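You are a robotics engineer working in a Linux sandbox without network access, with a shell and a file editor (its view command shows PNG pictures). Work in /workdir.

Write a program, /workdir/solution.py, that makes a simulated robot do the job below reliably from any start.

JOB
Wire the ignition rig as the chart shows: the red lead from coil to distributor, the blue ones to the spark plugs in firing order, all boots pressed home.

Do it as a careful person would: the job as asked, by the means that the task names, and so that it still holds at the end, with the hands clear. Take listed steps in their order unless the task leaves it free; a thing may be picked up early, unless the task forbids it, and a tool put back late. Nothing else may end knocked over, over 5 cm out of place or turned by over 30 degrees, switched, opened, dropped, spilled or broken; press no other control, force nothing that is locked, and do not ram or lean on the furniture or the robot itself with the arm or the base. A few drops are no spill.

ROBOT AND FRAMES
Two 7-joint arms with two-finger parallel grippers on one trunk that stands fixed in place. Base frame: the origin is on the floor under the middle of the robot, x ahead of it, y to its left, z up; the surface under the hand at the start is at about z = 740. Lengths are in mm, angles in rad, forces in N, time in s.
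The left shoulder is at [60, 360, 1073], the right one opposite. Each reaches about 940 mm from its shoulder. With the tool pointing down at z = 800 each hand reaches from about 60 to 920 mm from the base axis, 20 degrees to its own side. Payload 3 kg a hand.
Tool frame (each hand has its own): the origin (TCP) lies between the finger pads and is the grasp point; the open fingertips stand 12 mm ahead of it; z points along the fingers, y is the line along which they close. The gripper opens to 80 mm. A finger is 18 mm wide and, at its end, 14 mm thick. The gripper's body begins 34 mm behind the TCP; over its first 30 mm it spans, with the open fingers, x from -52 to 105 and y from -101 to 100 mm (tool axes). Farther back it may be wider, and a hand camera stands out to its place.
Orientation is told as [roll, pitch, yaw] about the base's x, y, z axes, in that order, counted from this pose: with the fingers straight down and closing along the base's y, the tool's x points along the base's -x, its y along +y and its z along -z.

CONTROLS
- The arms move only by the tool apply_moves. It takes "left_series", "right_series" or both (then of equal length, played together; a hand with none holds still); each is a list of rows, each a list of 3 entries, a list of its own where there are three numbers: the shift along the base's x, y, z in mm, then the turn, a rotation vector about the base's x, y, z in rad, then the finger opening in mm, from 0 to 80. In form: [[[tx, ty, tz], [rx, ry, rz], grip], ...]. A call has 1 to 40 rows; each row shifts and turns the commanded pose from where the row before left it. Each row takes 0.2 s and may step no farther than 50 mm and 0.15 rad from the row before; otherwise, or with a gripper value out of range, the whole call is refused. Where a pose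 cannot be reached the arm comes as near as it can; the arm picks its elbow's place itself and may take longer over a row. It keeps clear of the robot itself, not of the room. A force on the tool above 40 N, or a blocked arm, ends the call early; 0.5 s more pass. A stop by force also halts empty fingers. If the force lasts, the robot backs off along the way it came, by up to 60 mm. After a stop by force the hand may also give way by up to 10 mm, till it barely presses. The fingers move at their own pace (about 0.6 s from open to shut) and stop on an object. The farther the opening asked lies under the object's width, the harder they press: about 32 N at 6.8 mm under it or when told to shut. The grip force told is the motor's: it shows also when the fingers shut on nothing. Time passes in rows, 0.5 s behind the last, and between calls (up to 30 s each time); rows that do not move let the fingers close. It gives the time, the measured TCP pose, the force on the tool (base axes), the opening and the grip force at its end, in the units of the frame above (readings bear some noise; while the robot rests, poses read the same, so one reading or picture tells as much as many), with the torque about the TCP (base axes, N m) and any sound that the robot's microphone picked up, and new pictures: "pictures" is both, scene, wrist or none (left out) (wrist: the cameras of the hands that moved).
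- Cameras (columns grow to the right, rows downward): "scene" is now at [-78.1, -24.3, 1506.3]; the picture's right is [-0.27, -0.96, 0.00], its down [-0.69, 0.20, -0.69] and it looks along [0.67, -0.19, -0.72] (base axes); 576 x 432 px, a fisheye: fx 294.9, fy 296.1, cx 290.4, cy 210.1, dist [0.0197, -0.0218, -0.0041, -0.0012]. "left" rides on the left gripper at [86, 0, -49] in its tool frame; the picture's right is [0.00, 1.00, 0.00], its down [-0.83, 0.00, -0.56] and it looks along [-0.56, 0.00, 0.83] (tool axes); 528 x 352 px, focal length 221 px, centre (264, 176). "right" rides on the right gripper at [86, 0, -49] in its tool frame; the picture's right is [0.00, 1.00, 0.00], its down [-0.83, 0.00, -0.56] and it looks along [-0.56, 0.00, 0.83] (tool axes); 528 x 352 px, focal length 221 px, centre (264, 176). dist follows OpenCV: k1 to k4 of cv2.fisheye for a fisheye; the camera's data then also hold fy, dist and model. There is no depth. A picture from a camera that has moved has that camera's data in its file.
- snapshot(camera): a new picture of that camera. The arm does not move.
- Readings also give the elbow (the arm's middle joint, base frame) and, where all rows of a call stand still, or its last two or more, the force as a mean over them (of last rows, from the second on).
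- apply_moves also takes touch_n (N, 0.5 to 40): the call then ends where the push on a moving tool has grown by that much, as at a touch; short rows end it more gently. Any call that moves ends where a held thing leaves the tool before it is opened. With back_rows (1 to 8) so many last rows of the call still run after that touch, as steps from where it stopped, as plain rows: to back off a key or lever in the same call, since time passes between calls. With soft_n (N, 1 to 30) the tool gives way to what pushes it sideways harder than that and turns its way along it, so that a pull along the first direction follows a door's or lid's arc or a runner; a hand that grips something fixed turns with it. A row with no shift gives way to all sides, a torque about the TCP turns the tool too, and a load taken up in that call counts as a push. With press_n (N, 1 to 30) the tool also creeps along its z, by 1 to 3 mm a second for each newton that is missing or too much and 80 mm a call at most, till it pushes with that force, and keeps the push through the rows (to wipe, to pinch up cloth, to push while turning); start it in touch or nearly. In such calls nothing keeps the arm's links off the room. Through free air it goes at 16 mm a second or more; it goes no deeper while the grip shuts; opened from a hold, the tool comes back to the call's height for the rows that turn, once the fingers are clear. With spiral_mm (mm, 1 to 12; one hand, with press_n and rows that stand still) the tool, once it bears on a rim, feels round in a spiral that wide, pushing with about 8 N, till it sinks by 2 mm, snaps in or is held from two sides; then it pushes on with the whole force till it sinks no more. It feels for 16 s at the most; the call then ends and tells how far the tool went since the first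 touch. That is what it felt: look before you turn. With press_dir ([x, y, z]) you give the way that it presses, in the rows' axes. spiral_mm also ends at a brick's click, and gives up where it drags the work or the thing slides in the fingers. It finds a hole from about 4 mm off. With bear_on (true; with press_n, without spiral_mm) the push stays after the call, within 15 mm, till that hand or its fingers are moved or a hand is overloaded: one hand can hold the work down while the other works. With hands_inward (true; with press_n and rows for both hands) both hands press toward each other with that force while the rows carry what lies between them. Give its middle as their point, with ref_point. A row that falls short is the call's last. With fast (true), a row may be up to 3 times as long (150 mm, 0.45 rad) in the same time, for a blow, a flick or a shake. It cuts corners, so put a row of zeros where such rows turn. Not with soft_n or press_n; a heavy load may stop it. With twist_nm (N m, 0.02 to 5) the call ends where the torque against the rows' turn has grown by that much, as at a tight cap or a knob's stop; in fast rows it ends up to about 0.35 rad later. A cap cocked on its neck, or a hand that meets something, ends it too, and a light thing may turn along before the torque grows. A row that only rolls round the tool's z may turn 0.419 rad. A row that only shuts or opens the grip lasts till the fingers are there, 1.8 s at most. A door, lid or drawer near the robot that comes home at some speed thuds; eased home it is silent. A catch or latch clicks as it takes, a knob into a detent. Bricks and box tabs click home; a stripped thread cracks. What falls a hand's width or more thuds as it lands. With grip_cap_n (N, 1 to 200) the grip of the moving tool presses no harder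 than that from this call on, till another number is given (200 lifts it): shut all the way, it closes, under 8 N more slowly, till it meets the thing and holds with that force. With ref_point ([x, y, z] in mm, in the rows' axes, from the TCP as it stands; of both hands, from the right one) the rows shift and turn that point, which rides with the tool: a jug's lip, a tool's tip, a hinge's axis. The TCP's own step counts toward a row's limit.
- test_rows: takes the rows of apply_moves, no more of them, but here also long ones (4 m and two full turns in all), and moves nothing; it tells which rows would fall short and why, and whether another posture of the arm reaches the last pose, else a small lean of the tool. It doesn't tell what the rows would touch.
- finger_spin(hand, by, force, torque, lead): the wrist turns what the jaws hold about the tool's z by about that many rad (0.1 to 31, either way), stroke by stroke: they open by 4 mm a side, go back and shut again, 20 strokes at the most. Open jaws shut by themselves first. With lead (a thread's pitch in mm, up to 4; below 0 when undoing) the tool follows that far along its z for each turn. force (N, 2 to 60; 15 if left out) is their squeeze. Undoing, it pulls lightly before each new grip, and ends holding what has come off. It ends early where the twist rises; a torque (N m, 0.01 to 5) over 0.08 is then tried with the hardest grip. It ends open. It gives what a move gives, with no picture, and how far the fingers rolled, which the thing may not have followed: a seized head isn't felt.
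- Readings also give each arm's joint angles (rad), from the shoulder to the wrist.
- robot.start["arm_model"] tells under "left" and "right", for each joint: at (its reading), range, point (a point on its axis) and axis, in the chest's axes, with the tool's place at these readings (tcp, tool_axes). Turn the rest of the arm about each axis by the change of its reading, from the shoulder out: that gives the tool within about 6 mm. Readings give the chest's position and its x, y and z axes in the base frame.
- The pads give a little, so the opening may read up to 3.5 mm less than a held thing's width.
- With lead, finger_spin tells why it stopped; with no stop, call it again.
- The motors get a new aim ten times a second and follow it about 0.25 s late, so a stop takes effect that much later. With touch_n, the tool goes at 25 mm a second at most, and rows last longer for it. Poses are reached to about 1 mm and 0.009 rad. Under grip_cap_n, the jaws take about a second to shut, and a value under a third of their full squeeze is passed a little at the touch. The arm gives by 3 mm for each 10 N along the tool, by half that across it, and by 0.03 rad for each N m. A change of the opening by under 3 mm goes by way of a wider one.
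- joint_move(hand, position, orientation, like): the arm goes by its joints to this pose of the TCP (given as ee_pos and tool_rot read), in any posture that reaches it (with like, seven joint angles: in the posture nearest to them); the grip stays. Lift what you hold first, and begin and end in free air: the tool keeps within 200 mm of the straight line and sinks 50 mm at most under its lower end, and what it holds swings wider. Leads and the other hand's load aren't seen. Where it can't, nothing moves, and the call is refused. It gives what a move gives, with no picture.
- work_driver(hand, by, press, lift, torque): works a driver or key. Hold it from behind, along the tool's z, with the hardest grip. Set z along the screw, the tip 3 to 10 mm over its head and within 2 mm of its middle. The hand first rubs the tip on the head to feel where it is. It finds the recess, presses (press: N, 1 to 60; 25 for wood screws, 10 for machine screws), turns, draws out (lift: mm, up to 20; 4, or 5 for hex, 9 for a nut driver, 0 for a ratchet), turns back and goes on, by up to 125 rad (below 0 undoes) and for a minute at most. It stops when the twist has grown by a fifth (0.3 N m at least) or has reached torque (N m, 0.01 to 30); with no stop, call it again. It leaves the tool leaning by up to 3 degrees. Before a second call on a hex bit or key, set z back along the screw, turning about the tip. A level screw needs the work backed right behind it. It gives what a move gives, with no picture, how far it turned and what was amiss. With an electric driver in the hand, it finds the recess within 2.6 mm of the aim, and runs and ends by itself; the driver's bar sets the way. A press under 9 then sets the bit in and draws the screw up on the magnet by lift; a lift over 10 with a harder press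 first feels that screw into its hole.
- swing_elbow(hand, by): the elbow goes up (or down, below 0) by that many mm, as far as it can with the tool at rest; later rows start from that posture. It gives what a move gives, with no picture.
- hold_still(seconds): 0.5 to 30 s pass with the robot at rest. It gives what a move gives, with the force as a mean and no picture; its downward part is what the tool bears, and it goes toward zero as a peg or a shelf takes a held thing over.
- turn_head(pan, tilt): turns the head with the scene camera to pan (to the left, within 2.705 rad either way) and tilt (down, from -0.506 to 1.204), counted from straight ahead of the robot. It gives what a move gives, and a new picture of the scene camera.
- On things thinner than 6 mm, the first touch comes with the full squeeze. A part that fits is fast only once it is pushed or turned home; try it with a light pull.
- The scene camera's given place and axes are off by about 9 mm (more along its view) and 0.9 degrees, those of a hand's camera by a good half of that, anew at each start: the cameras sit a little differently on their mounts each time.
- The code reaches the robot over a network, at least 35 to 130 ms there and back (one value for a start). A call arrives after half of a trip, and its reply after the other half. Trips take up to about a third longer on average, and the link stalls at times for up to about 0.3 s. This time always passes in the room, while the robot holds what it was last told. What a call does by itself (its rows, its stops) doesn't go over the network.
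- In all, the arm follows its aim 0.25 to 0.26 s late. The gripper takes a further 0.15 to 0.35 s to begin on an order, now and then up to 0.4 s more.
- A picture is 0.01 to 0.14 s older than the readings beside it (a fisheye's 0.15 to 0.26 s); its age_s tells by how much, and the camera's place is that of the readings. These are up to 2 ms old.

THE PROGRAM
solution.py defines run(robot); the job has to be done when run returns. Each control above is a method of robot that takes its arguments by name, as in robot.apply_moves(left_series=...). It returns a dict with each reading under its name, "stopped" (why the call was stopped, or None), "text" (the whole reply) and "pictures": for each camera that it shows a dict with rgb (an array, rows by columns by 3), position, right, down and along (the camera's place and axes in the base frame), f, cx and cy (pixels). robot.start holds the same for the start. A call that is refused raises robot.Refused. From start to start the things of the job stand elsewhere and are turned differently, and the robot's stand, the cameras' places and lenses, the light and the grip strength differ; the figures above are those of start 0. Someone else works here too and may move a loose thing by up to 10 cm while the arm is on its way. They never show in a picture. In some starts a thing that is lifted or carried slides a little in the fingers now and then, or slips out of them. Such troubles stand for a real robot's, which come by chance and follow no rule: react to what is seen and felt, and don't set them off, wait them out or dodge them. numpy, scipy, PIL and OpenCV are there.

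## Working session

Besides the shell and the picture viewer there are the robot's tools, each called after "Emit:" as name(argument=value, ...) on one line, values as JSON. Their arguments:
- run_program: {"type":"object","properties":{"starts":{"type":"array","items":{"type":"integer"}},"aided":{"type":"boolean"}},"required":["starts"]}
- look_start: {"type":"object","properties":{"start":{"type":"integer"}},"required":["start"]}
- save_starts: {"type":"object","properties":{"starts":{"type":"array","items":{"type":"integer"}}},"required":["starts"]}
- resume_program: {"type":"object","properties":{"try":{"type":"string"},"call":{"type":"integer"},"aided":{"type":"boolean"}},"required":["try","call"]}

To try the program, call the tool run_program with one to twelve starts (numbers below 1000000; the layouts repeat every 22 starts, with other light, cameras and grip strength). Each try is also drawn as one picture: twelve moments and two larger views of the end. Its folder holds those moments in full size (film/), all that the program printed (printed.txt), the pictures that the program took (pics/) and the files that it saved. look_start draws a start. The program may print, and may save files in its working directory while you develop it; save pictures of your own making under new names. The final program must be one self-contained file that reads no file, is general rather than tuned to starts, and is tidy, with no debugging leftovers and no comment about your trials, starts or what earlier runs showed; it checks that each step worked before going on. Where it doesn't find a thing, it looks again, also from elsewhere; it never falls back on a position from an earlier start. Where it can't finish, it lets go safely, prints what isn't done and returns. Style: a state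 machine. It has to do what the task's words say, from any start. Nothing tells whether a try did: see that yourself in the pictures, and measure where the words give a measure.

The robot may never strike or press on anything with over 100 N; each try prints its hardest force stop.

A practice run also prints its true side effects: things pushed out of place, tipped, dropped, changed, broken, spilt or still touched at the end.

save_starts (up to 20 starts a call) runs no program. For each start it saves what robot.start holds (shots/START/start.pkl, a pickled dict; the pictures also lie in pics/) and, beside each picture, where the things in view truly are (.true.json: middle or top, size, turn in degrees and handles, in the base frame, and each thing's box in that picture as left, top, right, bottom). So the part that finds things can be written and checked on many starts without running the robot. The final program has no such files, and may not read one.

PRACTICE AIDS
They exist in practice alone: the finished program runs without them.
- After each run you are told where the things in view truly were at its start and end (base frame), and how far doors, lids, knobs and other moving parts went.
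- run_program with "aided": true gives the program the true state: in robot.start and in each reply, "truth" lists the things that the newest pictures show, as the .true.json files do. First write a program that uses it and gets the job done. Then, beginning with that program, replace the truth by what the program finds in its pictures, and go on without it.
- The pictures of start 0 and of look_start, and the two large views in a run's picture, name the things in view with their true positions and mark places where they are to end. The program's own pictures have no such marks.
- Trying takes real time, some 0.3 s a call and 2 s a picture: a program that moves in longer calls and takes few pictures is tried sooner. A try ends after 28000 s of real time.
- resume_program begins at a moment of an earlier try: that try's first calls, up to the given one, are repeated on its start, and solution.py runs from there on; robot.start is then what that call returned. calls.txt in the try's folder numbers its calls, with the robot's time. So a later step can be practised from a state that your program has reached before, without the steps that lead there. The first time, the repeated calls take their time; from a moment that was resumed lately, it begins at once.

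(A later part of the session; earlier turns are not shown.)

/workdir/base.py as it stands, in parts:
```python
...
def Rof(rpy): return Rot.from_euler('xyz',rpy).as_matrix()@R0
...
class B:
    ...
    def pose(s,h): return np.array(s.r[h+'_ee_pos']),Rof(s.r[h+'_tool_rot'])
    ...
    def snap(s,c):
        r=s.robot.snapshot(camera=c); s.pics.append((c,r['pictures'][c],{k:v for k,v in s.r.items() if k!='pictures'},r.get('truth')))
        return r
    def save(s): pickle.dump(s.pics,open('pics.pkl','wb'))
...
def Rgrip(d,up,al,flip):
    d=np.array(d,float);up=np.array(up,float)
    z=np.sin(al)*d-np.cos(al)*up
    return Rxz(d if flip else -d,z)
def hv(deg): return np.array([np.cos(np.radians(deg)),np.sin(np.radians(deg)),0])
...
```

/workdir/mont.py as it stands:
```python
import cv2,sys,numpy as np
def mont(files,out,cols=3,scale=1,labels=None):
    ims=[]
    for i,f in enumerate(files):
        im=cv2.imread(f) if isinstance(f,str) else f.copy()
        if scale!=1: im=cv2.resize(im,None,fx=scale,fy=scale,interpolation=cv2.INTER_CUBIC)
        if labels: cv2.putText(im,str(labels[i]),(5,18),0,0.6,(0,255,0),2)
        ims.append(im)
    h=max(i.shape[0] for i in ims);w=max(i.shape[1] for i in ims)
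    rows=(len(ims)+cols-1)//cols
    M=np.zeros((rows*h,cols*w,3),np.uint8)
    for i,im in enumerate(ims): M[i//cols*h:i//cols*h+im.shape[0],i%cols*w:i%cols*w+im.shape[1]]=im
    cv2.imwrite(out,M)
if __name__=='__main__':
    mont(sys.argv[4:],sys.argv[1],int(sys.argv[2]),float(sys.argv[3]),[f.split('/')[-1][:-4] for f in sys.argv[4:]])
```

View /workdir/v/a.png

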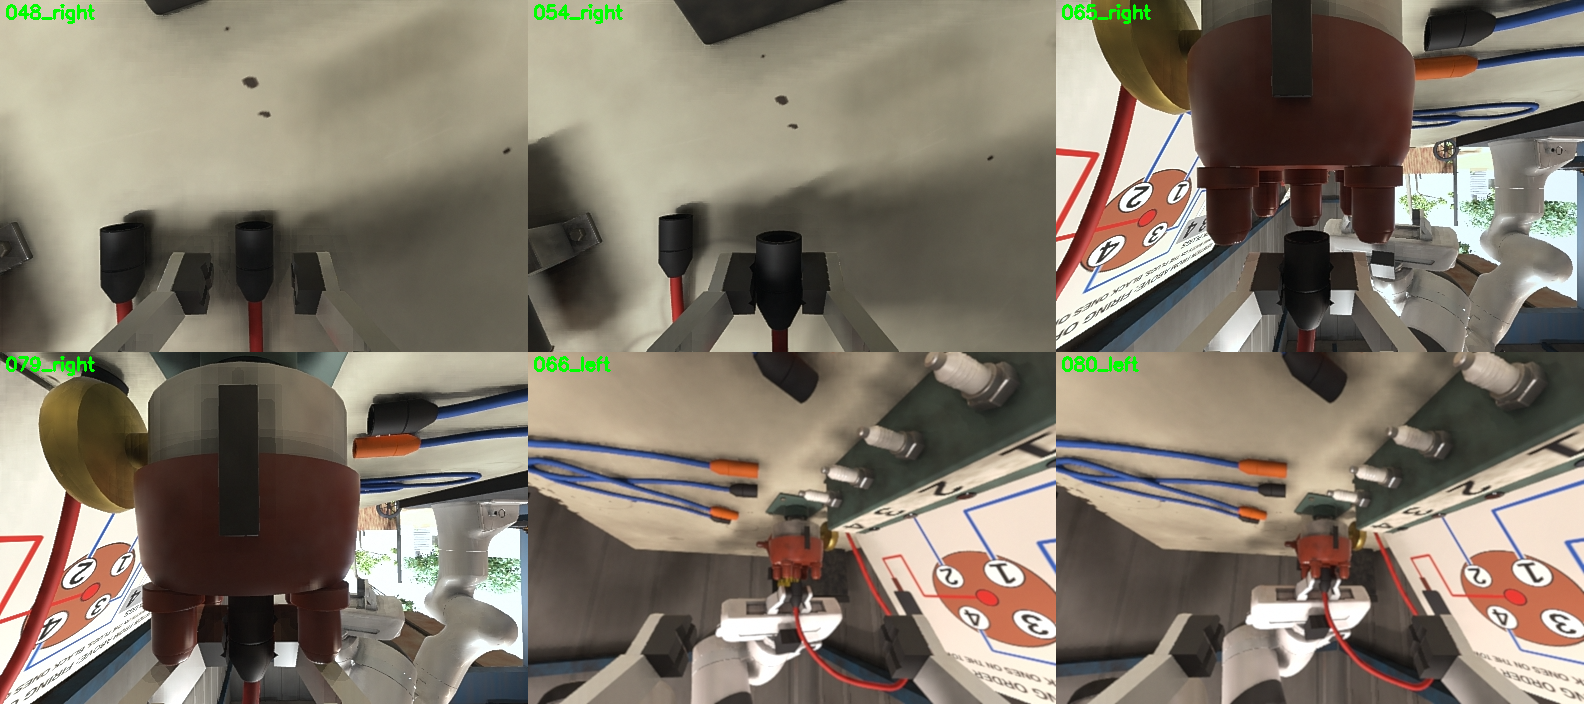

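```bash
cd /workdir
cat > kin.py <<'E'
import numpy as np, pickle
from base import *
def rotv(v):
    a=np.linalg.norm(v)
    if a<1e-12: return np.eye(3)
    k=v/a;K=np.array([[0,-k[2],k[1]],[k[2],0,-k[0]],[-k[1],k[0],0]])
    return np.eye(3)+np.sin(a)*K+(1-np.cos(a))*K@K
import cv2
class Kin:
    def __init__(s,m,chest):
        s.at=np.array(m['at']);s.lo,s.hi=np.array(m['range']).T;s.pt=np.array(m['point'])+chest;s.ax=np.array(m['axis']);s.ax/=np.linalg.norm(s.ax,axis=1)[:,None]
        s.tcp=np.array(m['tcp'])+chest;s.R=np.array(m['tool_axes']).T
    def fk(s,q):
        R=np.eye(3);t=np.zeros(3);P=[];A=[]
        for i in range(7):
            P.append(R@s.pt[i]+t);A.append(R@s.ax[i])
            R=R@cv2.Rodrigues(s.ax[i]*(q[i]-s.at[i]))[0]; t=P[-1]-R@s.pt[i]
        return R@s.tcp+t,R@s.R,np.array(P),np.array(A)
    def ik(s,p,R,q,n=60):
        q=q.copy();mid=(s.lo+s.hi)/2;half=(s.hi-s.lo)/2
        for i in range(n):
            p1,R1,P,A=s.fk(q);e=np.r_[(p-p1)/300,cv2.Rodrigues(R@R1.T)[0][:,0]]
            J=np.r_[np.cross(A,p1-P).T/300,A.T]
            Ji=J.T@np.linalg.inv(J@J.T+1e-3*np.eye(6))
            g=-.3*((q-mid)/half)**7*(i<n-8)
            dq=Ji@e+g-Ji@(J@g); dq*=min(1,.3/np.abs(dq).max())
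            q=np.clip(q+dq,s.lo,s.hi)
        return q,np.linalg.norm(e),np.minimum(q-s.lo,s.hi-q).min()
d=pickle.load(open('shots/0/start.pkl','rb'))
K={h:Kin(d['arm_model'][h],np.array(d['chest position'])) for h in ['left','right']}
def best(h,p,R):
    o=[]
    for q7 in (-3,-1,1.5):
        q,e,m=K[h].ik(np.array(p,float),R,np.array([0,0.3,0,2,0,1.5,q7]))
        if e<.005: o.append((round(m,2),q.round(1)))
    return sorted(o,key=lambda t:-t[0])
if __name__=='__main__':
    for h in K:
        print(h,'flipped 40 picks: rows x, cols y; letters for yaw -60..60')
        for x in (400,500,600,700,780):
            print(x,' '.join(''.join((lambda o:'.' if not o or o[0][0]<.08 else ('-' if o[0][1][6]<0 else '+'))(best(h,[x,y,756],Rgrip(hv(a),Z,.7,1))) for a in (-60,-40,-20,0,20,40,60)) for y in (350,200,50,-100,-250,-400)))
    for p in ([600,-130,862],[680,-186,862],[770,-150,862]):
        for h,az in [('right',-90),('right',-135),('right',180),('right',135),('right',100),('left',90),('left',135),('left',180)]:
            print(p,h,az,best(h,p,Rgrip(-Z,hv(az),.7,1))[:1])
E
python3 kin.py
```

```text
left flipped 40 picks: rows x, cols y; letters for yaw -60..60
400 +-+.--- ++.---- +------ +------ +------ ----...
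500 +++---- ++----- +------ +------ +-----. --.....
600 +++---- ++----- +------ +------ -----.. .......
700 +++---- ++----- +------ +-----. .-..... .......
780 +++---- ++----- ++----- +----.. ....... .......
right flipped 40 picks: rows x, cols y; letters for yaw -60..60
400 ..----- ------+ ------+ ------+ ----.++ --..+-+
500 ...---- ------+ ------+ ------+ -----++ ----+++
600 ....... .------ ------+ -----++ -----++ ----+++
700 ....... ...---- -----++ ------+ -----++ ----+++
780 ....... ....... ..----+ -----++ -----++ ----+++
[600, -130, 862] right -90 [(np.float64(0.92), array([ 0.1,  0.5,  0.2,  2.1,  1.2,  0.8, -2.4]))]
[600, -130, 862] right -135 [(np.float64(0.56), array([ 0.5,  0.4, -0.1,  2.2,  2.3,  0.4, -2.6]))]
[600, -130, 862] right 180 [(np.float64(0.49), array([ 1.8,  1.2, -1.2,  2.2,  2.3,  0.3, -1. ]))]
[600, -130, 862] right 135 [(np.float64(0.59), array([ 1.8,  1.1, -1.2,  2.2,  0.3,  0.4,  1.4]))]
[600, -130, 862] right 100 [(np.float64(0.35), array([ 1.7,  1.4, -1.3,  1.8,  0.5,  1.2,  1.7]))]
[600, -130, 862] left 90 [(np.float64(0.99), array([ 0.4,  0.7,  0.3,  1.7,  1.2,  0.5, -2. ]))]
[600, -130, 862] left 135 [(np.float64(0.56), array([ 1.3,  0.8, -0.6,  1.7,  2.3,  0.2, -1.9]))]
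[600, -130, 862] left 180 [(np.float64(0.57), array([ 1.7,  1.2, -1. ,  1.8,  0.4,  0.1,  0.9]))]
[680, -186, 862] right -90 [(np.float64(1.11), array([ 0. ,  0.6,  0.1,  1.8,  1.1,  1. , -2.3]))]
[680, -186, 862] right -135 [(np.float64(0.88), array([ 0.1,  0.5,  0.2,  2. ,  2. ,  0.4, -2.4]))]
[680, -186, 862] right 180 [(np.float64(0.5), array([ 1.5,  1.2, -1.1,  2. ,  2.4,  0.3, -1.2]))]
[680, -186, 862] right 135 [(np.float64(0.6), array([ 1.5,  1.1, -1.1,  2.1,  0.2,  0.3,  1.3]))]
[680, -186, 862] right 100 [(np.float64(0.36), array([ 1.4,  1.4, -1.2,  1.6,  0.4,  1.1,  1.6]))]
[680, -186, 862] left 90 [(np.float64(0.72), array([ 0.5,  1. ,  0.2,  1.2,  1. ,  0.6, -1.8]))]
[680, -186, 862] left 135 [(np.float64(0.57), array([ 0.9,  1. , -0.1,  1.3,  1.5, -0. , -1.4]))]
[680, -186, 862] left 180 [(np.float64(0.58), array([ 1.2,  1.1, -0.6,  1.3, -0.6,  0.3,  1.5]))]
[770, -150, 862] right -90 [(np.float64(0.87), array([ 0.1,  0.9,  0.1,  1.4,  1. ,  1. , -2.1]))]
[770, -150, 862] right -135 [(np.float64(0.86), array([ 0.1,  0.7,  0.2,  1.7,  1.7,  0.3, -2.1]))]
[770, -150, 862] right 180 [(np.float64(0.62), array([ 1.1,  1.1, -0.8,  1.6,  2. ,  0. , -1.2]))]
[770, -150, 862] right 135 [(np.float64(0.54), array([ 1.2,  1.2, -1. ,  1.6,  0.1,  0.5,  1.4]))]
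[770, -150, 862] right 100 [(np.float64(0.3), array([ 1. ,  1.4, -1.1,  1. ,  0.3,  1.3,  1.7]))]
[770, -150, 862] left 90 [(np.float64(0.37), array([ 0.5,  1.4,  0.2,  0.6,  0.8,  0.9, -1.5]))]
[770, -150, 862] left 135 [(np.float64(0.58), array([ 0.6,  1.1,  0.2,  1.1,  0.6,  0. , -0.8]))]
[770, -150, 862] left 180 [(np.float64(0.55), array([ 0.8,  1.2, -0.3,  1. , -0.8,  0.4,  1.4]))]/workdir/kin.py:26: RuntimeWarning: divide by zero encountered in scalar divide
  dq=Ji@e+g-Ji@(J@g); dq*=min(1,.3/np.abs(dq).max())
```

```bash
cd /workdir; cat > col.py <<'E'
import pickle,json,numpy as np,cv2
def pr(p,X):
    q=(np.array(X)-p['position'])@np.c_[p['right'],p['down'],p['along']]; return p['f']*q[:2]/q[2]+[p['cx']-.5,p['cy']-.5]
for s in range(0,40,3):
    d=pickle.load(open(f'shots/{s}/start.pkl','rb'))
    for h in ['left','right']:
        im=d['pictures'][h]['rgb'].astype(float); R,G,B=im.transpose(2,0,1)
        def med(m,k=3):
            m=cv2.erode(m.astype(np.uint8),np.ones((k,k)))>0
            return np.median(im[m],0).astype(int) if m.sum()>3 else None
        g=im.mean(2); n=np.median(np.abs(g-cv2.blur(g,(3,3))))
        top=np.arange(352)[:,None]<230
        print(s,h[0],'table',med((G>120)&(G>.85*R)&(B<.92*G)&(B>.6*G)&top),'blue',med((B>1.5*R)&(B>70)&top),'orange',med((R>3*B)&(R>160)&(G<.6*R)&(G>.33*R)&top),'cap',med((R>1.8*G)&(R<150)&top,7),'pad',im[280:286,135:145].mean((0,1)).astype(int),'n %.2f'%n)
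E
python3 col.py
```

```text
0 l table [203 187 161] blue [ 70  92 154] orange [212 101  42] cap [86 35 23] pad [48 43 39] n 0.67
0 r table [179 172 149] blue [ 58  87 149] orange [204 104  44] cap None pad [43 42 40] n 0.74
3 l table [161 148 128] blue [ 44  64 111] orange [174  81  33] cap [84 36 24] pad [76 72 70] n 0.74
3 r table [170 151 128] blue [ 55  72 122] orange [207  97  45] cap [100  43  30] pad [46 40 36] n 0.63
6 l table [189 173 149] blue [ 56  80 137] orange [205  94  39] cap [98 42 29] pad [53 46 40] n 0.70
6 r table [158 142 120] blue [ 49  67 113] orange [183  85  37] cap [82 35 24] pad [50 44 39] n 0.63
9 l table [189 178 159] blue [ 48  70 125] orange [181  84  37] cap [100  44  32] pad [52 46 43] n 0.63
9 r table [151 137 118] blue [ 52  74 127] orange [185  88  42] cap [82 36 25] pad [52 48 47] n 0.67
12 l table [209 198 174] blue [ 66  95 162] orange [203  97  44] cap [99 43 29] pad [63 61 59] n 0.96
12 r table [172 160 136] blue [ 66  85 140] orange [199  96  46] cap [95 43 32] pad [41 38 36] n 0.63
15 l table [184 171 155] blue [ 50  75 139] orange [186  87  39] cap [94 41 30] pad [111 108 110] n 0.70
15 r table [140 133 121] blue [43 61 99] orange None cap [81 39 31] pad [35 33 34] n 0.56
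18 l table [154 135 116] blue [ 45  64 120] orange [174  87  45] cap [77 34 26] pad [37 37 40] n 0.67
18 r table [138 128 117] blue [ 57  82 151] orange [187  92  50] cap [84 38 30] pad [131 129 136] n 0.70
21 l table [186 169 151] blue [ 53  71 126] orange [184  85  41] cap [83 35 24] pad [48 41 34] n 0.70
21 r table [144 134 122] blue [ 55  79 144] orange [188  92  48] cap [85 39 30] pad [90 85 79] n 0.63
24 l table [169 160 141] blue [ 53  77 134] orange [179  86  39] cap [71 31 21] pad [45 42 39] n 0.63
24 r table [167 156 134] blue [ 61  87 148] orange [213 104  47] cap [88 41 30] pad [48 44 40] n 0.70
27 l table [194 173 146] blue [ 56  76 126] orange [185  83  35] cap [102  41  27] pad [42 37 33] n 0.74
27 r table [172 155 130] blue [ 64  89 150] orange [195  93  42] cap [98 42 28] pad [41 37 33] n 0.70
30 l table [168 160 144] blue [ 43  62 112] orange [184  90  40] cap None pad [54 54 55] n 0.59
30 r table [161 143 123] blue [ 49  68 119] orange [190  90  38] cap None pad [92 86 84] n 0.63
33 l table [181 158 127] blue [ 49  67 109] orange [201  90  36] cap [102  41  26] pad [63 56 50] n 0.70
33 r table [169 152 124] blue [ 60  84 135] orange [220 107  48] cap [103  45  31] pad [53 46 40] n 0.78
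36 l table [178 168 150] blue [ 40  61 111] orange [179  86  39] cap [91 40 28] pad [75 74 73] n 0.67
36 r table [180 165 143] blue [ 63  89 154] orange [227 109  50] cap [120  54  39] pad [130 127 126] n 0.93
39 l table [172 156 133] blue [ 44  62 107] orange [171  78  34] cap [83 34 23] pad [140 127 115] n 0.63
39 r table [155 144 126] blue [ 57  78 133] orange [184  90  44] cap [90 40 28] pad [128 125 124] n 0.67
```

```bash
cd /workdir; cat > coll.py <<'E'
import cv2
MOUNT=np.array([[0,1,0],[-.8269,0,-.5623],[-.5623,0,.8269]]).T
def lookpose(c,target,az):
    a=np.array(target,float)-c;a/=np.linalg.norm(a);d=hv(az);d=d-a*(a@d);d/=np.linalg.norm(d)
    R=np.c_[np.cross(d,a),d,a]@MOUNT.T
    R=Rot.from_matrix(R).as_matrix()
    return c-R@[86,0,-49.5],R
def both(b,T,g=80):
    n=1;D={}
    for h,(p,R) in T.items():
        p0,Ra=b.pose(h);D[h]=(p-p0,Rot.from_matrix(R@Ra.T).as_rotvec())
        n=max(n,int(max(np.linalg.norm(D[h][0])/45,np.linalg.norm(D[h][1])/.14))+1)
    b.r=b.robot.apply_moves(**{h+'_series':[[list(d/n),list(r/n),g]]*n+[[[0,0,0],[0,0,0],g]]*2 for h,(d,r) in D.items()})
    for h,(p,R) in T.items():
        e=np.linalg.norm(b.pose(h)[0]-p)
        if e>6 or b.r['stopped']: print(h,p.round(),'err',e,b.r['stopped'],b.r[h+'_joint angles'])
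def findcap(pics):
    xs=np.arange(450,950,3.);ys=np.arange(-500,300,3.);X,Y=np.meshgrid(xs,ys,indexing='ij')
    num=0;den=0
    for p in pics:
        q=(np.stack([X,Y,0*X+825],-1)-p['position'])@np.c_[p['right'],p['down'],p['along']]
        uv=np.float32(p['f']*q[...,:2]/q[...,2:]+[p['cx']-.5,p['cy']-.5])
        im=p['rgb'].astype(np.float32);m=np.float32((im[...,0]>1.7*im[...,1])&(im[...,1]<.45*np.median(im[...,1])+10))
        num=num+cv2.remap(m,uv,None,1);den=den+cv2.remap(0*m+1,uv,None,1)
    m=num/np.maximum(den,1);r=np.hypot(*np.mgrid[-22:23,-22:23])*3
    k=(r<38)/np.sum(r<38)-((r>52)&(r<66))/np.sum((r>52)&(r<66))
    s=cv2.filter2D(m,-1,k);i=np.unravel_index(s.argmax(),s.shape)
    return np.array([X[i],Y[i],858.6]),s[i]
def run(robot):
    b=B(robot);S={'left':1,'right':-1}
    both(b,{h:(np.array([500,330*s,1100]),Rof([0,0,-1.57*s])) for h,s in S.items()})
    robot.turn_head(pan=-0.05,tilt=0.85); b.snap('scene')
    P=[]
    for ys in [(260,-60),(60,-280)]:
        both(b,{h:lookpose(np.array([540,y,1130]),[510,y,740],170*s) for (h,s),y in zip(S.items(),ys)})
        P+=[b.snap(h)['pictures'][h] for h in S]
    c,sc=findcap(P); print('cap',c,sc)
    for h in ['right','left']:
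        s=S[h];o='left' if h=='right' else 'right'
        T={o:lookpose(np.array([540,-380*s,1130]),[510,-380*s,740],-170*s)}
        for off,aim,az in [([-30,0,165],[0,0,0],170),([0,50,150],[0,0,0],130),([-20,0,150],[-60,0,0],90),([-60,40,180],[0,-30,0],50)]:
            T[h]=lookpose(c+np.array(off)*[1,s,1],c+np.array(aim)*[1,s,1],az*s); both(b,T);b.snap(h);T={}
        t=c+([-40,-120,-73] if s<0 else [-50,205,-73])
        both(b,{h:lookpose(t+[-20,0,240],t,110*s)});b.snap(h)
        both(b,{h:lookpose(t+[0,0,160],t,175*s)});b.snap(h)
        both(b,{h:lookpose(t+[-100,0,300],t+[-100,0,0],175*s)},20);b.snap(h)
    b.save()
E
cat base.py coll.py > solution.py; python3 -c "
from solution import *
for s in range(22):
    d=pickle.load(open(f'shots/{s}/start.pkl','rb'))
    print(s,*findcap([d['pictures'][h] for h in ['left','right']]),end=';')
"
```

```text
0 [ 654.  -215.   858.6] 0.644126;1 [ 600.  -107.   858.6] 0.7499723;2 [603.  -56.  858.6] 0.7749446;3 [708.  -14.  858.6] 0.7549336;4 [ 750.  -110.   858.6] 0.720205;5 [ 699.  -158.   858.6] 0.7832504;6 [609.  -59.  858.6] 0.8154726;7 [ 702.  -158.   858.6] 0.6348766;8 [ 756.  -209.   858.6] 0.8629947;9 [654.  -62.  858.6] 0.7514731;10 [ 612.  -119.   858.6] 0.8076185;11 [654.   -8.  858.6] 0.76627654;12 [ 702.  -113.   858.6] 0.82589924;13 [ 600.  -104.   858.6] 0.8395755;14 [ 750.  -110.   858.6] 0.5658232;15 [606.  -62.  858.6] 0.76500785;16 [ 609.  -110.   858.6] 0.8453589;17 [ 708.  -104.   858.6] 0.78423655;18 [ 699.  -113.   858.6] 0.8345788;19 [705.  -59.  858.6] 0.74408025;20 [663.  -65.  858.6] 0.7336192;21 [ 654.  -116.   858.6] 0.7620479;
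```

Emit:
run_program(starts=[0,1,4], aided=true)

```text
start 0: the program ran to its end; ended at 40 s after 37 calls; force stops 0; side effects: none; picture: runs/007_start0/film.png
truly, at the start (base frame, mm): blue ignition lead middle [499.0, 115.0, 744.0]; black tower boot middle [635.0, 128.0, 749.0], turned -71.0 degrees; orange plug boot middle [608.0, 188.0, 748.0], turned -71.0 degrees; blue ignition lead middle [431.0, 33.0, 747.0]; black tower boot middle [559.0, 16.0, 755.0], turned 72.0 degrees; orange plug boot middle [554.0, 37.0, 750.0], turned 103.0 degrees; blue ignition lead middle [429.0, -164.0, 746.0]; black tower boot middle [564.0, -164.0, 749.0], turned -77.0 degrees; orange plug boot middle [547.0, -114.0, 748.0], turned -81.0 degrees; blue ignition lead middle [424.0, -233.0, 746.0]; black tower boot middle [543.0, -297.0, 749.0], turned -106.0 degrees; orange plug boot middle [546.0, -263.0, 749.0], turned -118.0 degrees; red ignition lead middle [544.0, -403.0, 744.0]; black tower boot middle [649.0, -486.0, 749.0], turned -114.0 degrees; black tower boot middle [676.0, -426.0, 749.0], turned -114.0 degrees; wiring chart middle [853.0, -12.0, 873.0], turned -88.0 degrees
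truly, at the end (base frame, mm): blue ignition lead middle [499.0, 115.0, 744.0]; black tower boot middle [635.0, 128.0, 749.0], turned -71.0 degrees; orange plug boot middle [608.0, 188.0, 748.0], turned -71.0 degrees; blue ignition lead middle [431.0, 33.0, 747.0]; black tower boot middle [559.0, 16.0, 755.0], turned 72.0 degrees; orange plug boot middle [554.0, 37.0, 750.0], turned 103.0 degrees; blue ignition lead middle [429.0, -164.0, 746.0]; black tower boot middle [564.0, -164.0, 749.0], turned -77.0 degrees; orange plug boot middle [547.0, -114.0, 748.0], turned -81.0 degrees; blue ignition lead middle [424.0, -233.0, 746.0]; black tower boot middle [543.0, -297.0, 749.0], turned -106.0 degrees; orange plug boot middle [546.0, -263.0, 749.0], turned -118.0 degrees; red ignition lead middle [544.0, -403.0, 744.0]; black tower boot middle [649.0, -486.0, 749.0], turned -114.0 degrees; black tower boot middle [676.0, -426.0, 749.0], turned -114.0 degrees; wiring chart middle [853.0, -12.0, 873.0], turned -88.0 degrees
cap [ 657.  -203.   858.6] 0.84561175
right [ 614. -246.  922.] err 16.381509723327614 None [-0.794, 0.902, 0.881, 1.707, -2.845, -0.571, -1.333]
right [ 652. -244.  956.] err 51.76697371629229 None [-0.801, 0.913, 0.894, 1.709, -2.852, -0.565, -1.361]
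right [ 590. -364.  935.] err 110.1323731772506 None [-0.817, 0.89, 0.892, 1.723, -2.864, -0.572, -1.381]
left [ 652. -162.  956.] err 46.94832716842581 None [-0.204, 1.723, 1.691, 1.382, -1.295, 1.185, -3.644]

start 1: the program ran to its end; ended at 44 s after 37 calls; force stops 0; side effects: none; picture: runs/007_start1/film.png
truly, at the start (base frame, mm): blue ignition lead middle [289.0, 136.0, 744.0]; black tower boot middle [424.0, 158.0, 749.0], turned -67.0 degrees; orange plug boot middle [392.0, 216.0, 748.0], turned -67.0 degrees; blue ignition lead middle [308.0, -26.0, 746.0]; black tower boot middle [447.0, -34.0, 749.0], turned -78.0 degrees; orange plug boot middle [418.0, 50.0, 750.0], turned -71.0 degrees; blue ignition lead middle [423.0, 37.0, 744.0]; black tower boot middle [540.0, -34.0, 749.0], turned -108.0 degrees; orange plug boot middle [553.0, 31.0, 748.0], turned -108.0 degrees; blue ignition lead middle [398.0, -218.0, 746.0]; black tower boot middle [530.0, -187.0, 749.0], turned -64.0 degrees; orange plug boot middle [499.0, -136.0, 748.0], turned -65.0 degrees; red ignition lead middle [436.0, -283.0, 747.0]; black tower boot middle [533.0, -376.0, 749.0], turned -122.0 degrees; black tower boot middle [557.0, -329.0, 750.0], turned -124.0 degrees; wiring chart middle [794.0, 55.0, 873.0], turned -97.0 degrees
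truly, at the end (base frame, mm): blue ignition lead middle [289.0, 136.0, 744.0]; black tower boot middle [424.0, 158.0, 749.0], turned -67.0 degrees; orange plug boot middle [392.0, 216.0, 748.0], turned -67.0 degrees; blue ignition lead middle [308.0, -26.0, 746.0]; black tower boot middle [447.0, -34.0, 749.0], turned -78.0 degrees; orange plug boot middle [418.0, 50.0, 750.0], turned -71.0 degrees; blue ignition lead middle [423.0, 37.0, 744.0]; black tower boot middle [540.0, -34.0, 749.0], turned -108.0 degrees; orange plug boot middle [553.0, 31.0, 748.0], turned -108.0 degrees; blue ignition lead middle [398.0, -218.0, 746.0]; black tower boot middle [530.0, -187.0, 749.0], turned -64.0 degrees; orange plug boot middle [499.0, -136.0, 748.0], turned -65.0 degrees; red ignition lead middle [436.0, -283.0, 747.0]; black tower boot middle [533.0, -376.0, 749.0], turned -122.0 degrees; black tower boot middle [557.0, -329.0, 750.0], turned -124.0 degrees; car battery middle [810.0, -500.0, 835.0], turned -96.0 degrees
cap [ 609.  -110.   858.6] 0.8544323
right [ 566. -153.  922.] err 11.62460236618856 None [-0.628, 0.819, 0.874, 1.796, -2.848, -0.564, -1.285]
right [ 604. -151.  956.] err 51.095737122511885 None [-0.639, 0.829, 0.892, 1.792, -2.868, -0.567, -1.333]
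left [604. -69. 956.] err 41.25370051223203 None [-0.56, 1.723, 1.625, 1.81, -1.292, 1.134, -3.643]

start 4: the program ran to its end; ended at 37 s after 37 calls; force stops 0; side effects: none; picture: runs/007_start4/film.png
truly, at the start (base frame, mm): blue ignition lead middle [660.0, 331.0, 744.0]; black tower boot middle [758.0, 235.0, 749.0], turned -121.0 degrees; orange plug boot middle [786.0, 295.0, 748.0], turned -121.0 degrees; blue ignition lead middle [450.0, 117.0, 744.0]; black tower boot middle [563.0, 40.0, 749.0], turned -111.0 degrees; orange plug boot middle [580.0, 104.0, 748.0], turned -111.0 degrees; blue ignition lead middle [522.0, -42.0, 744.0]; black tower boot middle [659.0, -52.0, 749.0], turned -81.0 degrees; orange plug boot middle [641.0, 12.0, 748.0], turned -81.0 degrees; blue ignition lead middle [505.0, -174.0, 744.0]; black tower boot middle [640.0, -196.0, 749.0], turned -86.0 degrees; orange plug boot middle [628.0, -131.0, 748.0], turned -86.0 degrees; red ignition lead middle [541.0, -375.0, 744.0]; black tower boot middle [672.0, -350.0, 749.0], turned -65.0 degrees; black tower boot middle [644.0, -290.0, 749.0], turned -65.0 degrees; wiring chart middle [944.0, 48.0, 873.0], turned -94.0 degrees
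truly, at the end (base frame, mm): blue ignition lead middle [660.0, 331.0, 744.0]; black tower boot middle [758.0, 235.0, 749.0], turned -121.0 degrees; orange plug boot middle [786.0, 295.0, 748.0], turned -121.0 degrees; blue ignition lead middle [450.0, 117.0, 744.0]; black tower boot middle [563.0, 40.0, 749.0], turned -111.0 degrees; orange plug boot middle [580.0, 104.0, 748.0], turned -111.0 degrees; blue ignition lead middle [522.0, -42.0, 744.0]; black tower boot middle [659.0, -52.0, 749.0], turned -81.0 degrees; orange plug boot middle [641.0, 12.0, 748.0], turned -81.0 degrees; blue ignition lead middle [505.0, -174.0, 744.0]; black tower boot middle [640.0, -196.0, 749.0], turned -86.0 degrees; orange plug boot middle [628.0, -131.0, 748.0], turned -86.0 degrees; red ignition lead middle [541.0, -375.0, 744.0]; black tower boot middle [672.0, -350.0, 749.0], turned -65.0 degrees; black tower boot middle [644.0, -290.0, 749.0], turned -65.0 degrees; wiring chart middle [944.0, 48.0, 873.0], turned -94.0 degrees
cap [ 738.  -107.   858.6] 0.5916842
right [ 695. -150.  922.] err 18.9008352253136 None [-0.422, 1.019, 0.756, 1.325, -2.869, -0.565, -1.098]
right [ 733. -148.  956.] err 53.7105191455363 None [-0.431, 1.03, 0.768, 1.321, -2.876, -0.572, -1.131]
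right [ 671. -268.  935.] err 107.78239794723764 None [-0.454, 1.002, 0.77, 1.363, -2.876, -0.559, -1.168]
left [733. -66. 956.] err 51.55296915623861 None [-0.354, 1.723, 1.689, 1.344, -1.243, 1.208, -3.639]
```

```bash
cd /workdir; d=$(ls -d runs/*/ | tail -1); python3 mont.py v/a.png 4 0.8 $(ls $d/pics/*.png | tail -n 19)
```

```text
(no output)
```

View /workdir/v/a.png

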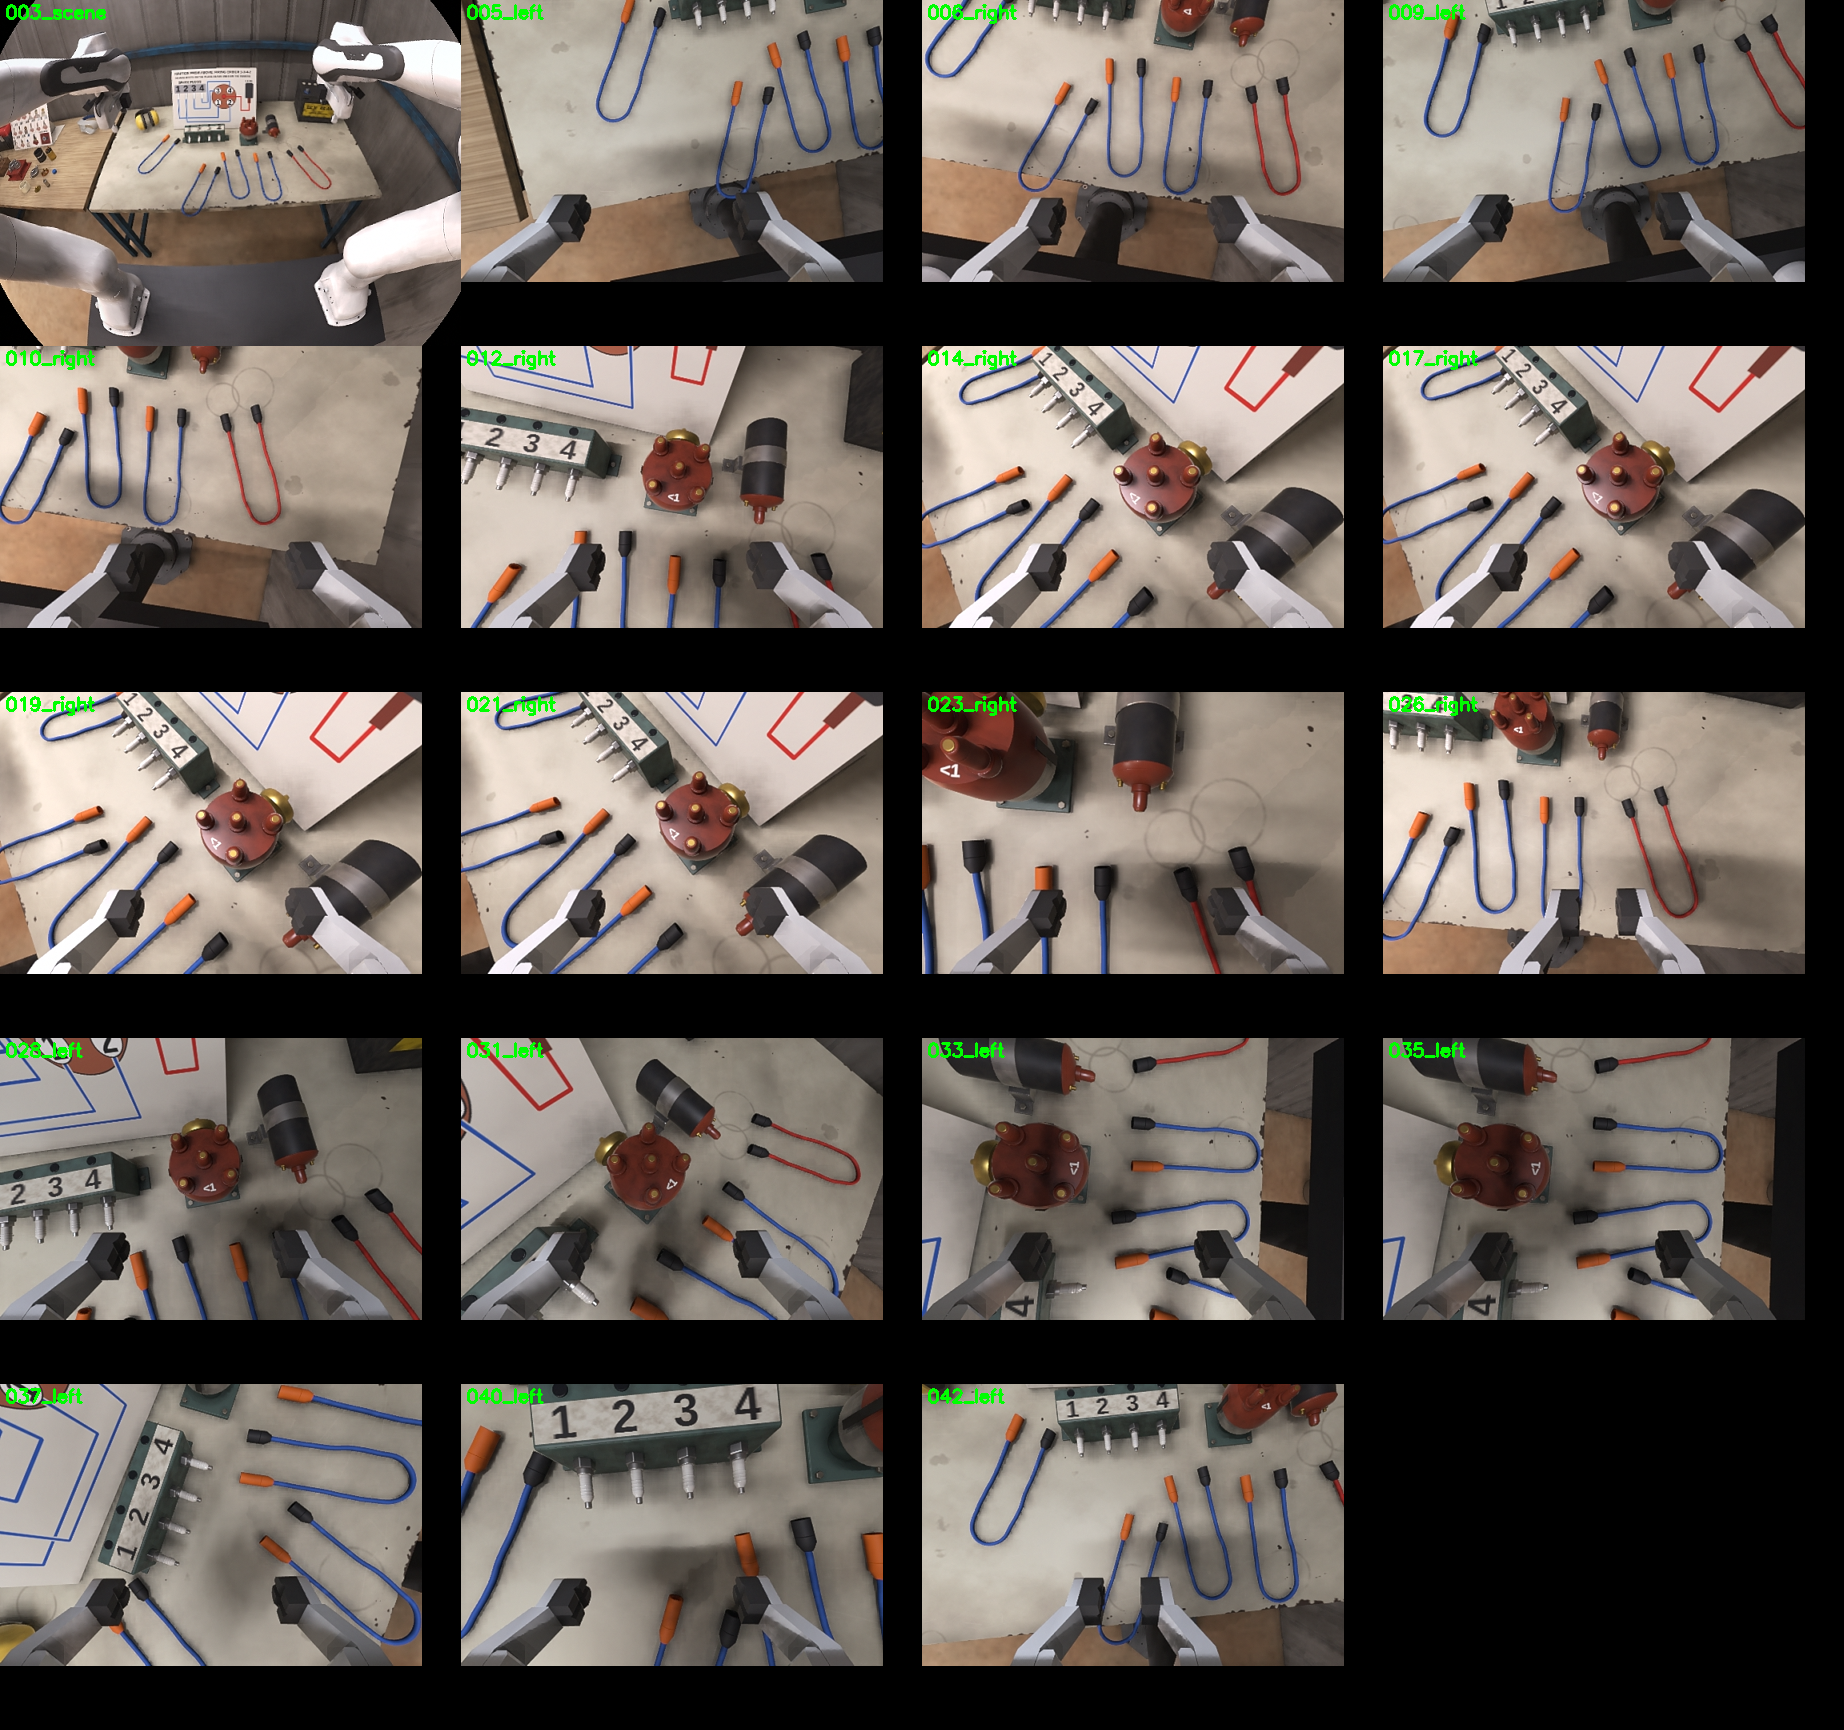

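```bash
cd /workdir; mkdir -p src
cat > src/10_head.py <<'E'
"""Wires the ignition rig: red lead from coil to distributor, blue leads as the chart shows.

Lengths are in mm, angles in rad, forces in N, all in the robot's base frame unless named otherwise.
"""
import itertools
from dataclasses import dataclass

import cv2
import numpy as np
from scipy import ndimage
from scipy.optimize import least_squares, linear_sum_assignment
from scipy.spatial import cKDTree
from scipy.spatial.transform import Rotation

TABLE = 740.0
UP = np.array([0.0, 0.0, 1.0])
SIDE = {"left": 1, "right": -1}


class Setback(Exception):
    """A step did not work; the state machine looks again and tries anew."""


# ---------------------------------------------------------------- geometry

def norm(v):
    return np.linalg.norm(v, axis=-1)


def unit(v):
    v = np.asarray(v, float)
    return v / np.maximum(norm(v), 1e-9)[..., None]


def level(angle):
    """The level direction at this angle from the base's x."""
    return np.array([np.cos(angle), np.sin(angle), 0.0])


def turn(rotvec):
    return Rotation.from_rotvec(rotvec).as_matrix()


def rotvec(matrix):
    return Rotation.from_matrix(matrix).as_rotvec()


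def across(v, axis):
    """The part of v at right angles to a unit axis."""
    return v - np.sum(v * axis, -1, keepdims=True) * axis


@dataclass
class Pose:
    p: np.ndarray
    R: np.ndarray

    def shifted(self, by):
        return Pose(self.p + by, self.R)

    def world(self, local):
        return np.asarray(local) @ self.R.T + self.p

    def local(self, world):
        return (np.asarray(world) - self.p) @ self.R

    def toward(self, other, share):
        return Pose(self.p + share * (other.p - self.p), turn(share * rotvec(other.R @ self.R.T)) @ self.R)

    def gap(self, other):
        return norm(other.p - self.p), norm(rotvec(other.R @ self.R.T))


def subdivide(poses, step, angle):
    """The poses after the first, with more between them so that no step is longer than given."""
    out = []
    for a, b in zip(poses, poses[1:]):
        shift, swing = a.gap(b)
        n = int(max(shift / step, swing / angle)) + 1
        out += [a.toward(b, (i + 1) / n) for i in range(n)]
    return out


def grip_axes(ahead, side, lean):
    """Tool axes for a hand that holds a rod from `side`, leaning back, with its camera toward `ahead`."""
    side = unit(across(side, ahead))
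    x = np.cos(lean) * ahead + np.sin(lean) * side
    z = np.sin(lean) * ahead - np.cos(lean) * side
    return np.column_stack([x, np.cross(z, x), z])


E
cat > src/20_kin.py <<'E'
# ---------------------------------------------------------------- arms

class Kinematics:
    """One arm's joints, worked out for many postures at once."""

    EASY = np.array([0.2, 0.3, 0.0, 1.9, 0.4, 1.1, -1.6])
    WEIGHT = np.array([0.15, 0.1, 0.5, 0.05, 0.12, 0.25, 0.03])
    SEEDS = np.array([[0.4 - q3, 0.4, q3, 1.9, q5, 0.9, q7]
                      for q3, q5 in ((0.0, 0.0), (-0.6, 1.2), (0.6, -0.8)) for q7 in (-2.9, -1.3, 0.6)])

    def __init__(self, model, chest):
        self.at = np.array(model["at"])
        self.low, self.high = np.array(model["range"]).T
        self.points = chest.world(model["point"])
        self.axes = unit(model["axis"]) @ chest.R.T
        self.tcp = chest.world(model["tcp"])
        self.tool = chest.R @ np.array(model["tool_axes"]).T
        self.skew = [np.cross(np.eye(3), axis) for axis in self.axes]

    def forward(self, q):
        """TCP, tool axes, joint points and joint axes for each row of joint angles."""
        R, t = np.tile(np.eye(3), (len(q), 1, 1)), np.zeros((len(q), 3))
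        points, axes = [], []
        for i, K in enumerate(self.skew):
            points.append(R @ self.points[i] + t)
            axes.append(R @ self.axes[i])
            a = (q[:, i] - self.at[i])[:, None, None]
            R = R @ (np.eye(3) + np.sin(a) * K + (1 - np.cos(a)) * (K @ K))
            t = points[-1] - R @ self.points[i]
        return R @ self.tcp + t, R @ self.tool, np.stack(points, 1), np.stack(axes, 1)

    def margin(self, q):
        return np.minimum(q - self.low, self.high - q).min(-1)

    def strain(self, q):
        """How awkward postures are, and the slope of that."""
        under, over = np.maximum(self.low + 0.5 - q, 0), np.maximum(q - self.high + 0.5, 0)
        off = q - self.EASY
        return (self.WEIGHT * off ** 2 + 5 * (under ** 2 + over ** 2)).sum(-1), self.WEIGHT * off + 5 * (over - under)

    def solve(self, pose, seeds, rounds):
        """Postures near the seeds that reach the pose, eased a little with each round, and which of them do."""
        q = np.array(seeds, float)
        for i in range(rounds + 5):
            p, R, points, axes = self.forward(q)
            error = np.hstack([(pose.p - p) / 300, rotvec(pose.R @ R.transpose(0, 2, 1))])
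            Jt = np.concatenate([np.cross(axes, p[:, None] - points) / 300, axes], 2)
            J = Jt.transpose(0, 2, 1)
            ease = np.clip(-0.3 * self.strain(q)[1], -0.1, 0.1) * (i < rounds)
            rest = error[..., None] - J @ ease[..., None]
            step = ease + (Jt @ np.linalg.solve(J @ Jt + 4e-4 * np.eye(6), rest))[..., 0]
            step *= 0.35 / np.maximum(np.abs(step).max(1, keepdims=True), 0.35)
            q = np.clip(q + step, self.low, self.high)
        return q, (norm(error) < 0.004) & (self.margin(q) > 0.1) & (q[:, 3] > 0.6)

    def postures(self, pose):
        """The distinct postures that reach a pose, the easiest first."""
        q, good = self.solve(pose, self.SEEDS, 30)
        out = []
        for one in q[good][np.argsort(self.strain(q[good])[0])]:
            if all(np.abs(one - other).max() > 0.5 for other in out):
                out.append(one)
        return out

    def follow(self, q, poses):
        """Postures that lead without a jump from q through closely spaced poses, or None."""
        out = []
        for pose in poses:
            new, good = self.solve(pose, [q], 4)
            if not good[0] or np.abs(new[0] - q).max() > 1.0:
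                return None
            q = new[0]
            out.append(q)
        return np.array(out)


E
cat > dev_arm.py <<'E'
import pickle,time
class Link:
    def __init__(s,robot): s.robot=robot; s.r=robot.start; s.pics=[]
    def snap(s,c):
        r=s.robot.snapshot(camera=c); s.pics.append((c,r['pictures'][c],{k:v for k,v in s.r.items() if k!='pictures'},r.get('truth')))
        return r
    def save(s): pickle.dump(s.pics,open('pics.pkl','wb'))
class Arm:
    def __init__(s,L,name):
        s.L=L;s.name=name;s.side=SIDE[name];s.g=80
        s.kin=Kinematics(L.r['arm_model'][name],Pose(np.array(L.r['chest position']),np.array(L.r['chest axes']).T))
    def rd(s,k): return np.array(s.L.r[s.name+'_'+k])
    @property
    def pose(s): return Pose(s.rd('ee_pos'),Rotation.from_euler('xyz',s.rd('tool_rot')).as_matrix()@np.diag([-1.,1,-1]))
    @property
    def q(s): return s.rd('joint angles')
    def log(s,t):
        r=s.L.r
        print('%.0f'%r['time_s'],s.name[0],t,s.rd('ee_pos'),'F',s.rd('force'),'w',s.rd('width'),s.q.round(1),(r['stopped'] or '')[:90],r.get('heard',''))
    def jm(s,pose,q):
        s.L.r=s.L.robot.joint_move(hand=s.name,position=pose.p.tolist(),orientation=Rotation.from_matrix(pose.R@np.diag([-1.,1,-1])).as_euler('xyz').tolist(),like=q.tolist())
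        s.log('jm dq %.2f e %.1f'%(np.abs(q-s.q).max(),norm(pose.p-s.pose.p)))
    def jump(s,pose): s.jm(pose,s.kin.postures(pose)[0])
    def travel(s,poses):
        for P in poses:
            way=subdivide([s.pose,P],40,.2); Q=s.kin.follow(s.q,way)
            if Q is None: raise Setback('no way to %s'%P.p)
            for i in sorted(range(len(way)-1,-1,-3)): s.jm(way[i],Q[i])
    def go(s,P,step=30,**kw):
        a=s.pose;d=P.p-a.p;r=rotvec(P.R@a.R.T);n=int(max(norm(d)/step,norm(r)/.12))+1
        s.L.r=s.L.robot.apply_moves(**{s.name+'_series':[[list(d/n),list(r/n),s.g]]*n},**kw); s.log('go e %s'%(s.pose.p-P.p).round(1))
    def rows(s,rows,**kw):
        s.L.r=s.L.robot.apply_moves(**{s.name+'_series':[[list(map(float,r)),[0,0,0],s.g] for r in rows]},**kw); s.log('rows')
MOUNT=np.array([[0,1,0],[-.8269,0,-.5623],[-.5623,0,.8269]]).T
def lookpose(c,target,az):
    c=np.array(c,float);a=unit(target-c);d=unit(across(level(np.radians(az)),a))
    R=Rotation.from_matrix(np.c_[np.cross(d,a),d,a]@MOUNT.T).as_matrix()
    return Pose(c-R@[86,0,-49.5],R)
E
cat > dev_run.py <<'E'
RIG=dict(C=[657.3,-209.0,858.6],K=[619.2,-329.6,785.5],P1=[607,65.9,785],P2=[607,19.8,785],P3=[607,-26.4,785],P4=[607,-72.4,785],T1=[634.6,-186.4,858.6],T2=[634.6,-231.6,858.6],T3=[680,-186.4,858.6],T4=[680,-231.6,858.6])
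RIG={k:np.array(v)+[-50,150,0] for k,v in RIG.items()}
LEAN=.72;X=level(0)
def run(robot):
    L=Link(robot);A={h:Arm(L,h) for h in SIDE}
    def park(a): a.jump(Pose(np.array([430,a.side*450,1080]),grip_axes(level(-a.side*.8),UP,.3)))
    for a in A.values(): park(a)
    robot.turn_head(pan=-0.05,tilt=0.85)
    def boot(i,j):
        T=L.snap('scene')['truth']; k=[n for n,t in enumerate(T) if 'lead' in t['name']][i]; B=[t for t in T[k+1:k+3] if 'boot' in t['name']]
        if len(B)<2: print('hidden',B)
        t=B[min(j,len(B)-1)]; y=np.radians(t['yaw']+90);d=level(y); print('   truth',t['name'],t['centre'],t['yaw'],t['tilt'])
        return np.array(t['centre']),d*np.sign(d[0])
    def job(h,i,j,tgt,az=None):
        print('=====',tgt)
        a=A[h];o=A['left' if h=='right' else 'right'];c,d=boot(i,j);R=grip_axes(d,UP,LEAN); half=25 if tgt[0]=='P' else 18
        o.jump(lookpose(RIG['C']+[-150,o.side*330+100,200],RIG['C']+[-100,60,0],o.side*100))
        G=Pose(np.r_[c[:2],756.5]-d*(3 if half==18 else 0),R); off=G.local(c)
        a.g=30; a.rows([[0,0,0]])
        a.jump(G.shifted(UP*300)); a.travel([G.shifted(UP*60)]); L.snap(h); a.go(G.shifted(UP*12)); a.go(G.shifted(UP*4),4); a.go(G,2)
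        a.g=0; a.rows([[0,0,0]]); L.snap(h); L.snap(o.name); a.go(G.shifted(UP*50))
        tip=RIG[tgt]
        if az is None: ax=X;R=grip_axes(X,UP,LEAN)
        else: ax=-UP;R=grip_axes(ax,level(np.radians(az)),LEAN)
        E=Pose(tip-ax*half-R@off,R)
        if az is None: a.travel([E.shifted(-40*X+10*UP)])
        else:
            Rm=grip_axes(unit(level(-a.side*.8)-UP*.5),UP,LEAN)
            a.travel([Pose(RIG['C']+[-150,a.side*40,100],Rm),Pose(tip+[-40,0,130],Rm).toward(E.shifted(UP*130),.5),E.shifted(UP*50)])
        a.go(E.shifted(-ax*14));a.go(E.shifted(-ax*8));a.go(E.shifted(-ax*3)); L.snap(h); L.snap(o.name); c2,_=boot(i,j); print('slid',(a.pose.local(c2)-off).round(1))
        depth=16 if half==18 else 28
        a.rows([ax*2]*((depth+3)//2))
        for k in range(6):
            if L.r.get('heard') or a.rd('force')@ax<-24: break
            a.rows([ax*1.5]*2)
        boot(i,j); a.rows([-ax*1.5]*3)
        a.g=24; a.rows([[0,0,0]]); P=a.pose
        a.go(P.shifted(-P.R[:,2]*30)); a.go(P.shifted(-P.R[:,2]*30+(UP if az is None else level(np.radians(az)))*40)); L.snap(h)
        a.travel([Pose(np.r_[a.pose.p[:2],1050],P.R)]); park(a); L.snap(o.name); boot(i,j)
    try:
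        job('right',4,1,'K');job('right',4,0,'C',-90)
        job('right',3,1,'P4');job('right',3,0,'T4',-95)
        job('left',2,1,'P3');job('left',2,0,'T3',95)
        job('left',1,1,'P2');job('right',1,0,'T2',-150)
        job('left',0,1,'P1');job('left',0,0,'T1',150)
    finally: L.save()
E
cat src/10* src/20* dev_arm.py dev_run.py > solution.py
```

```text
(no output)
```

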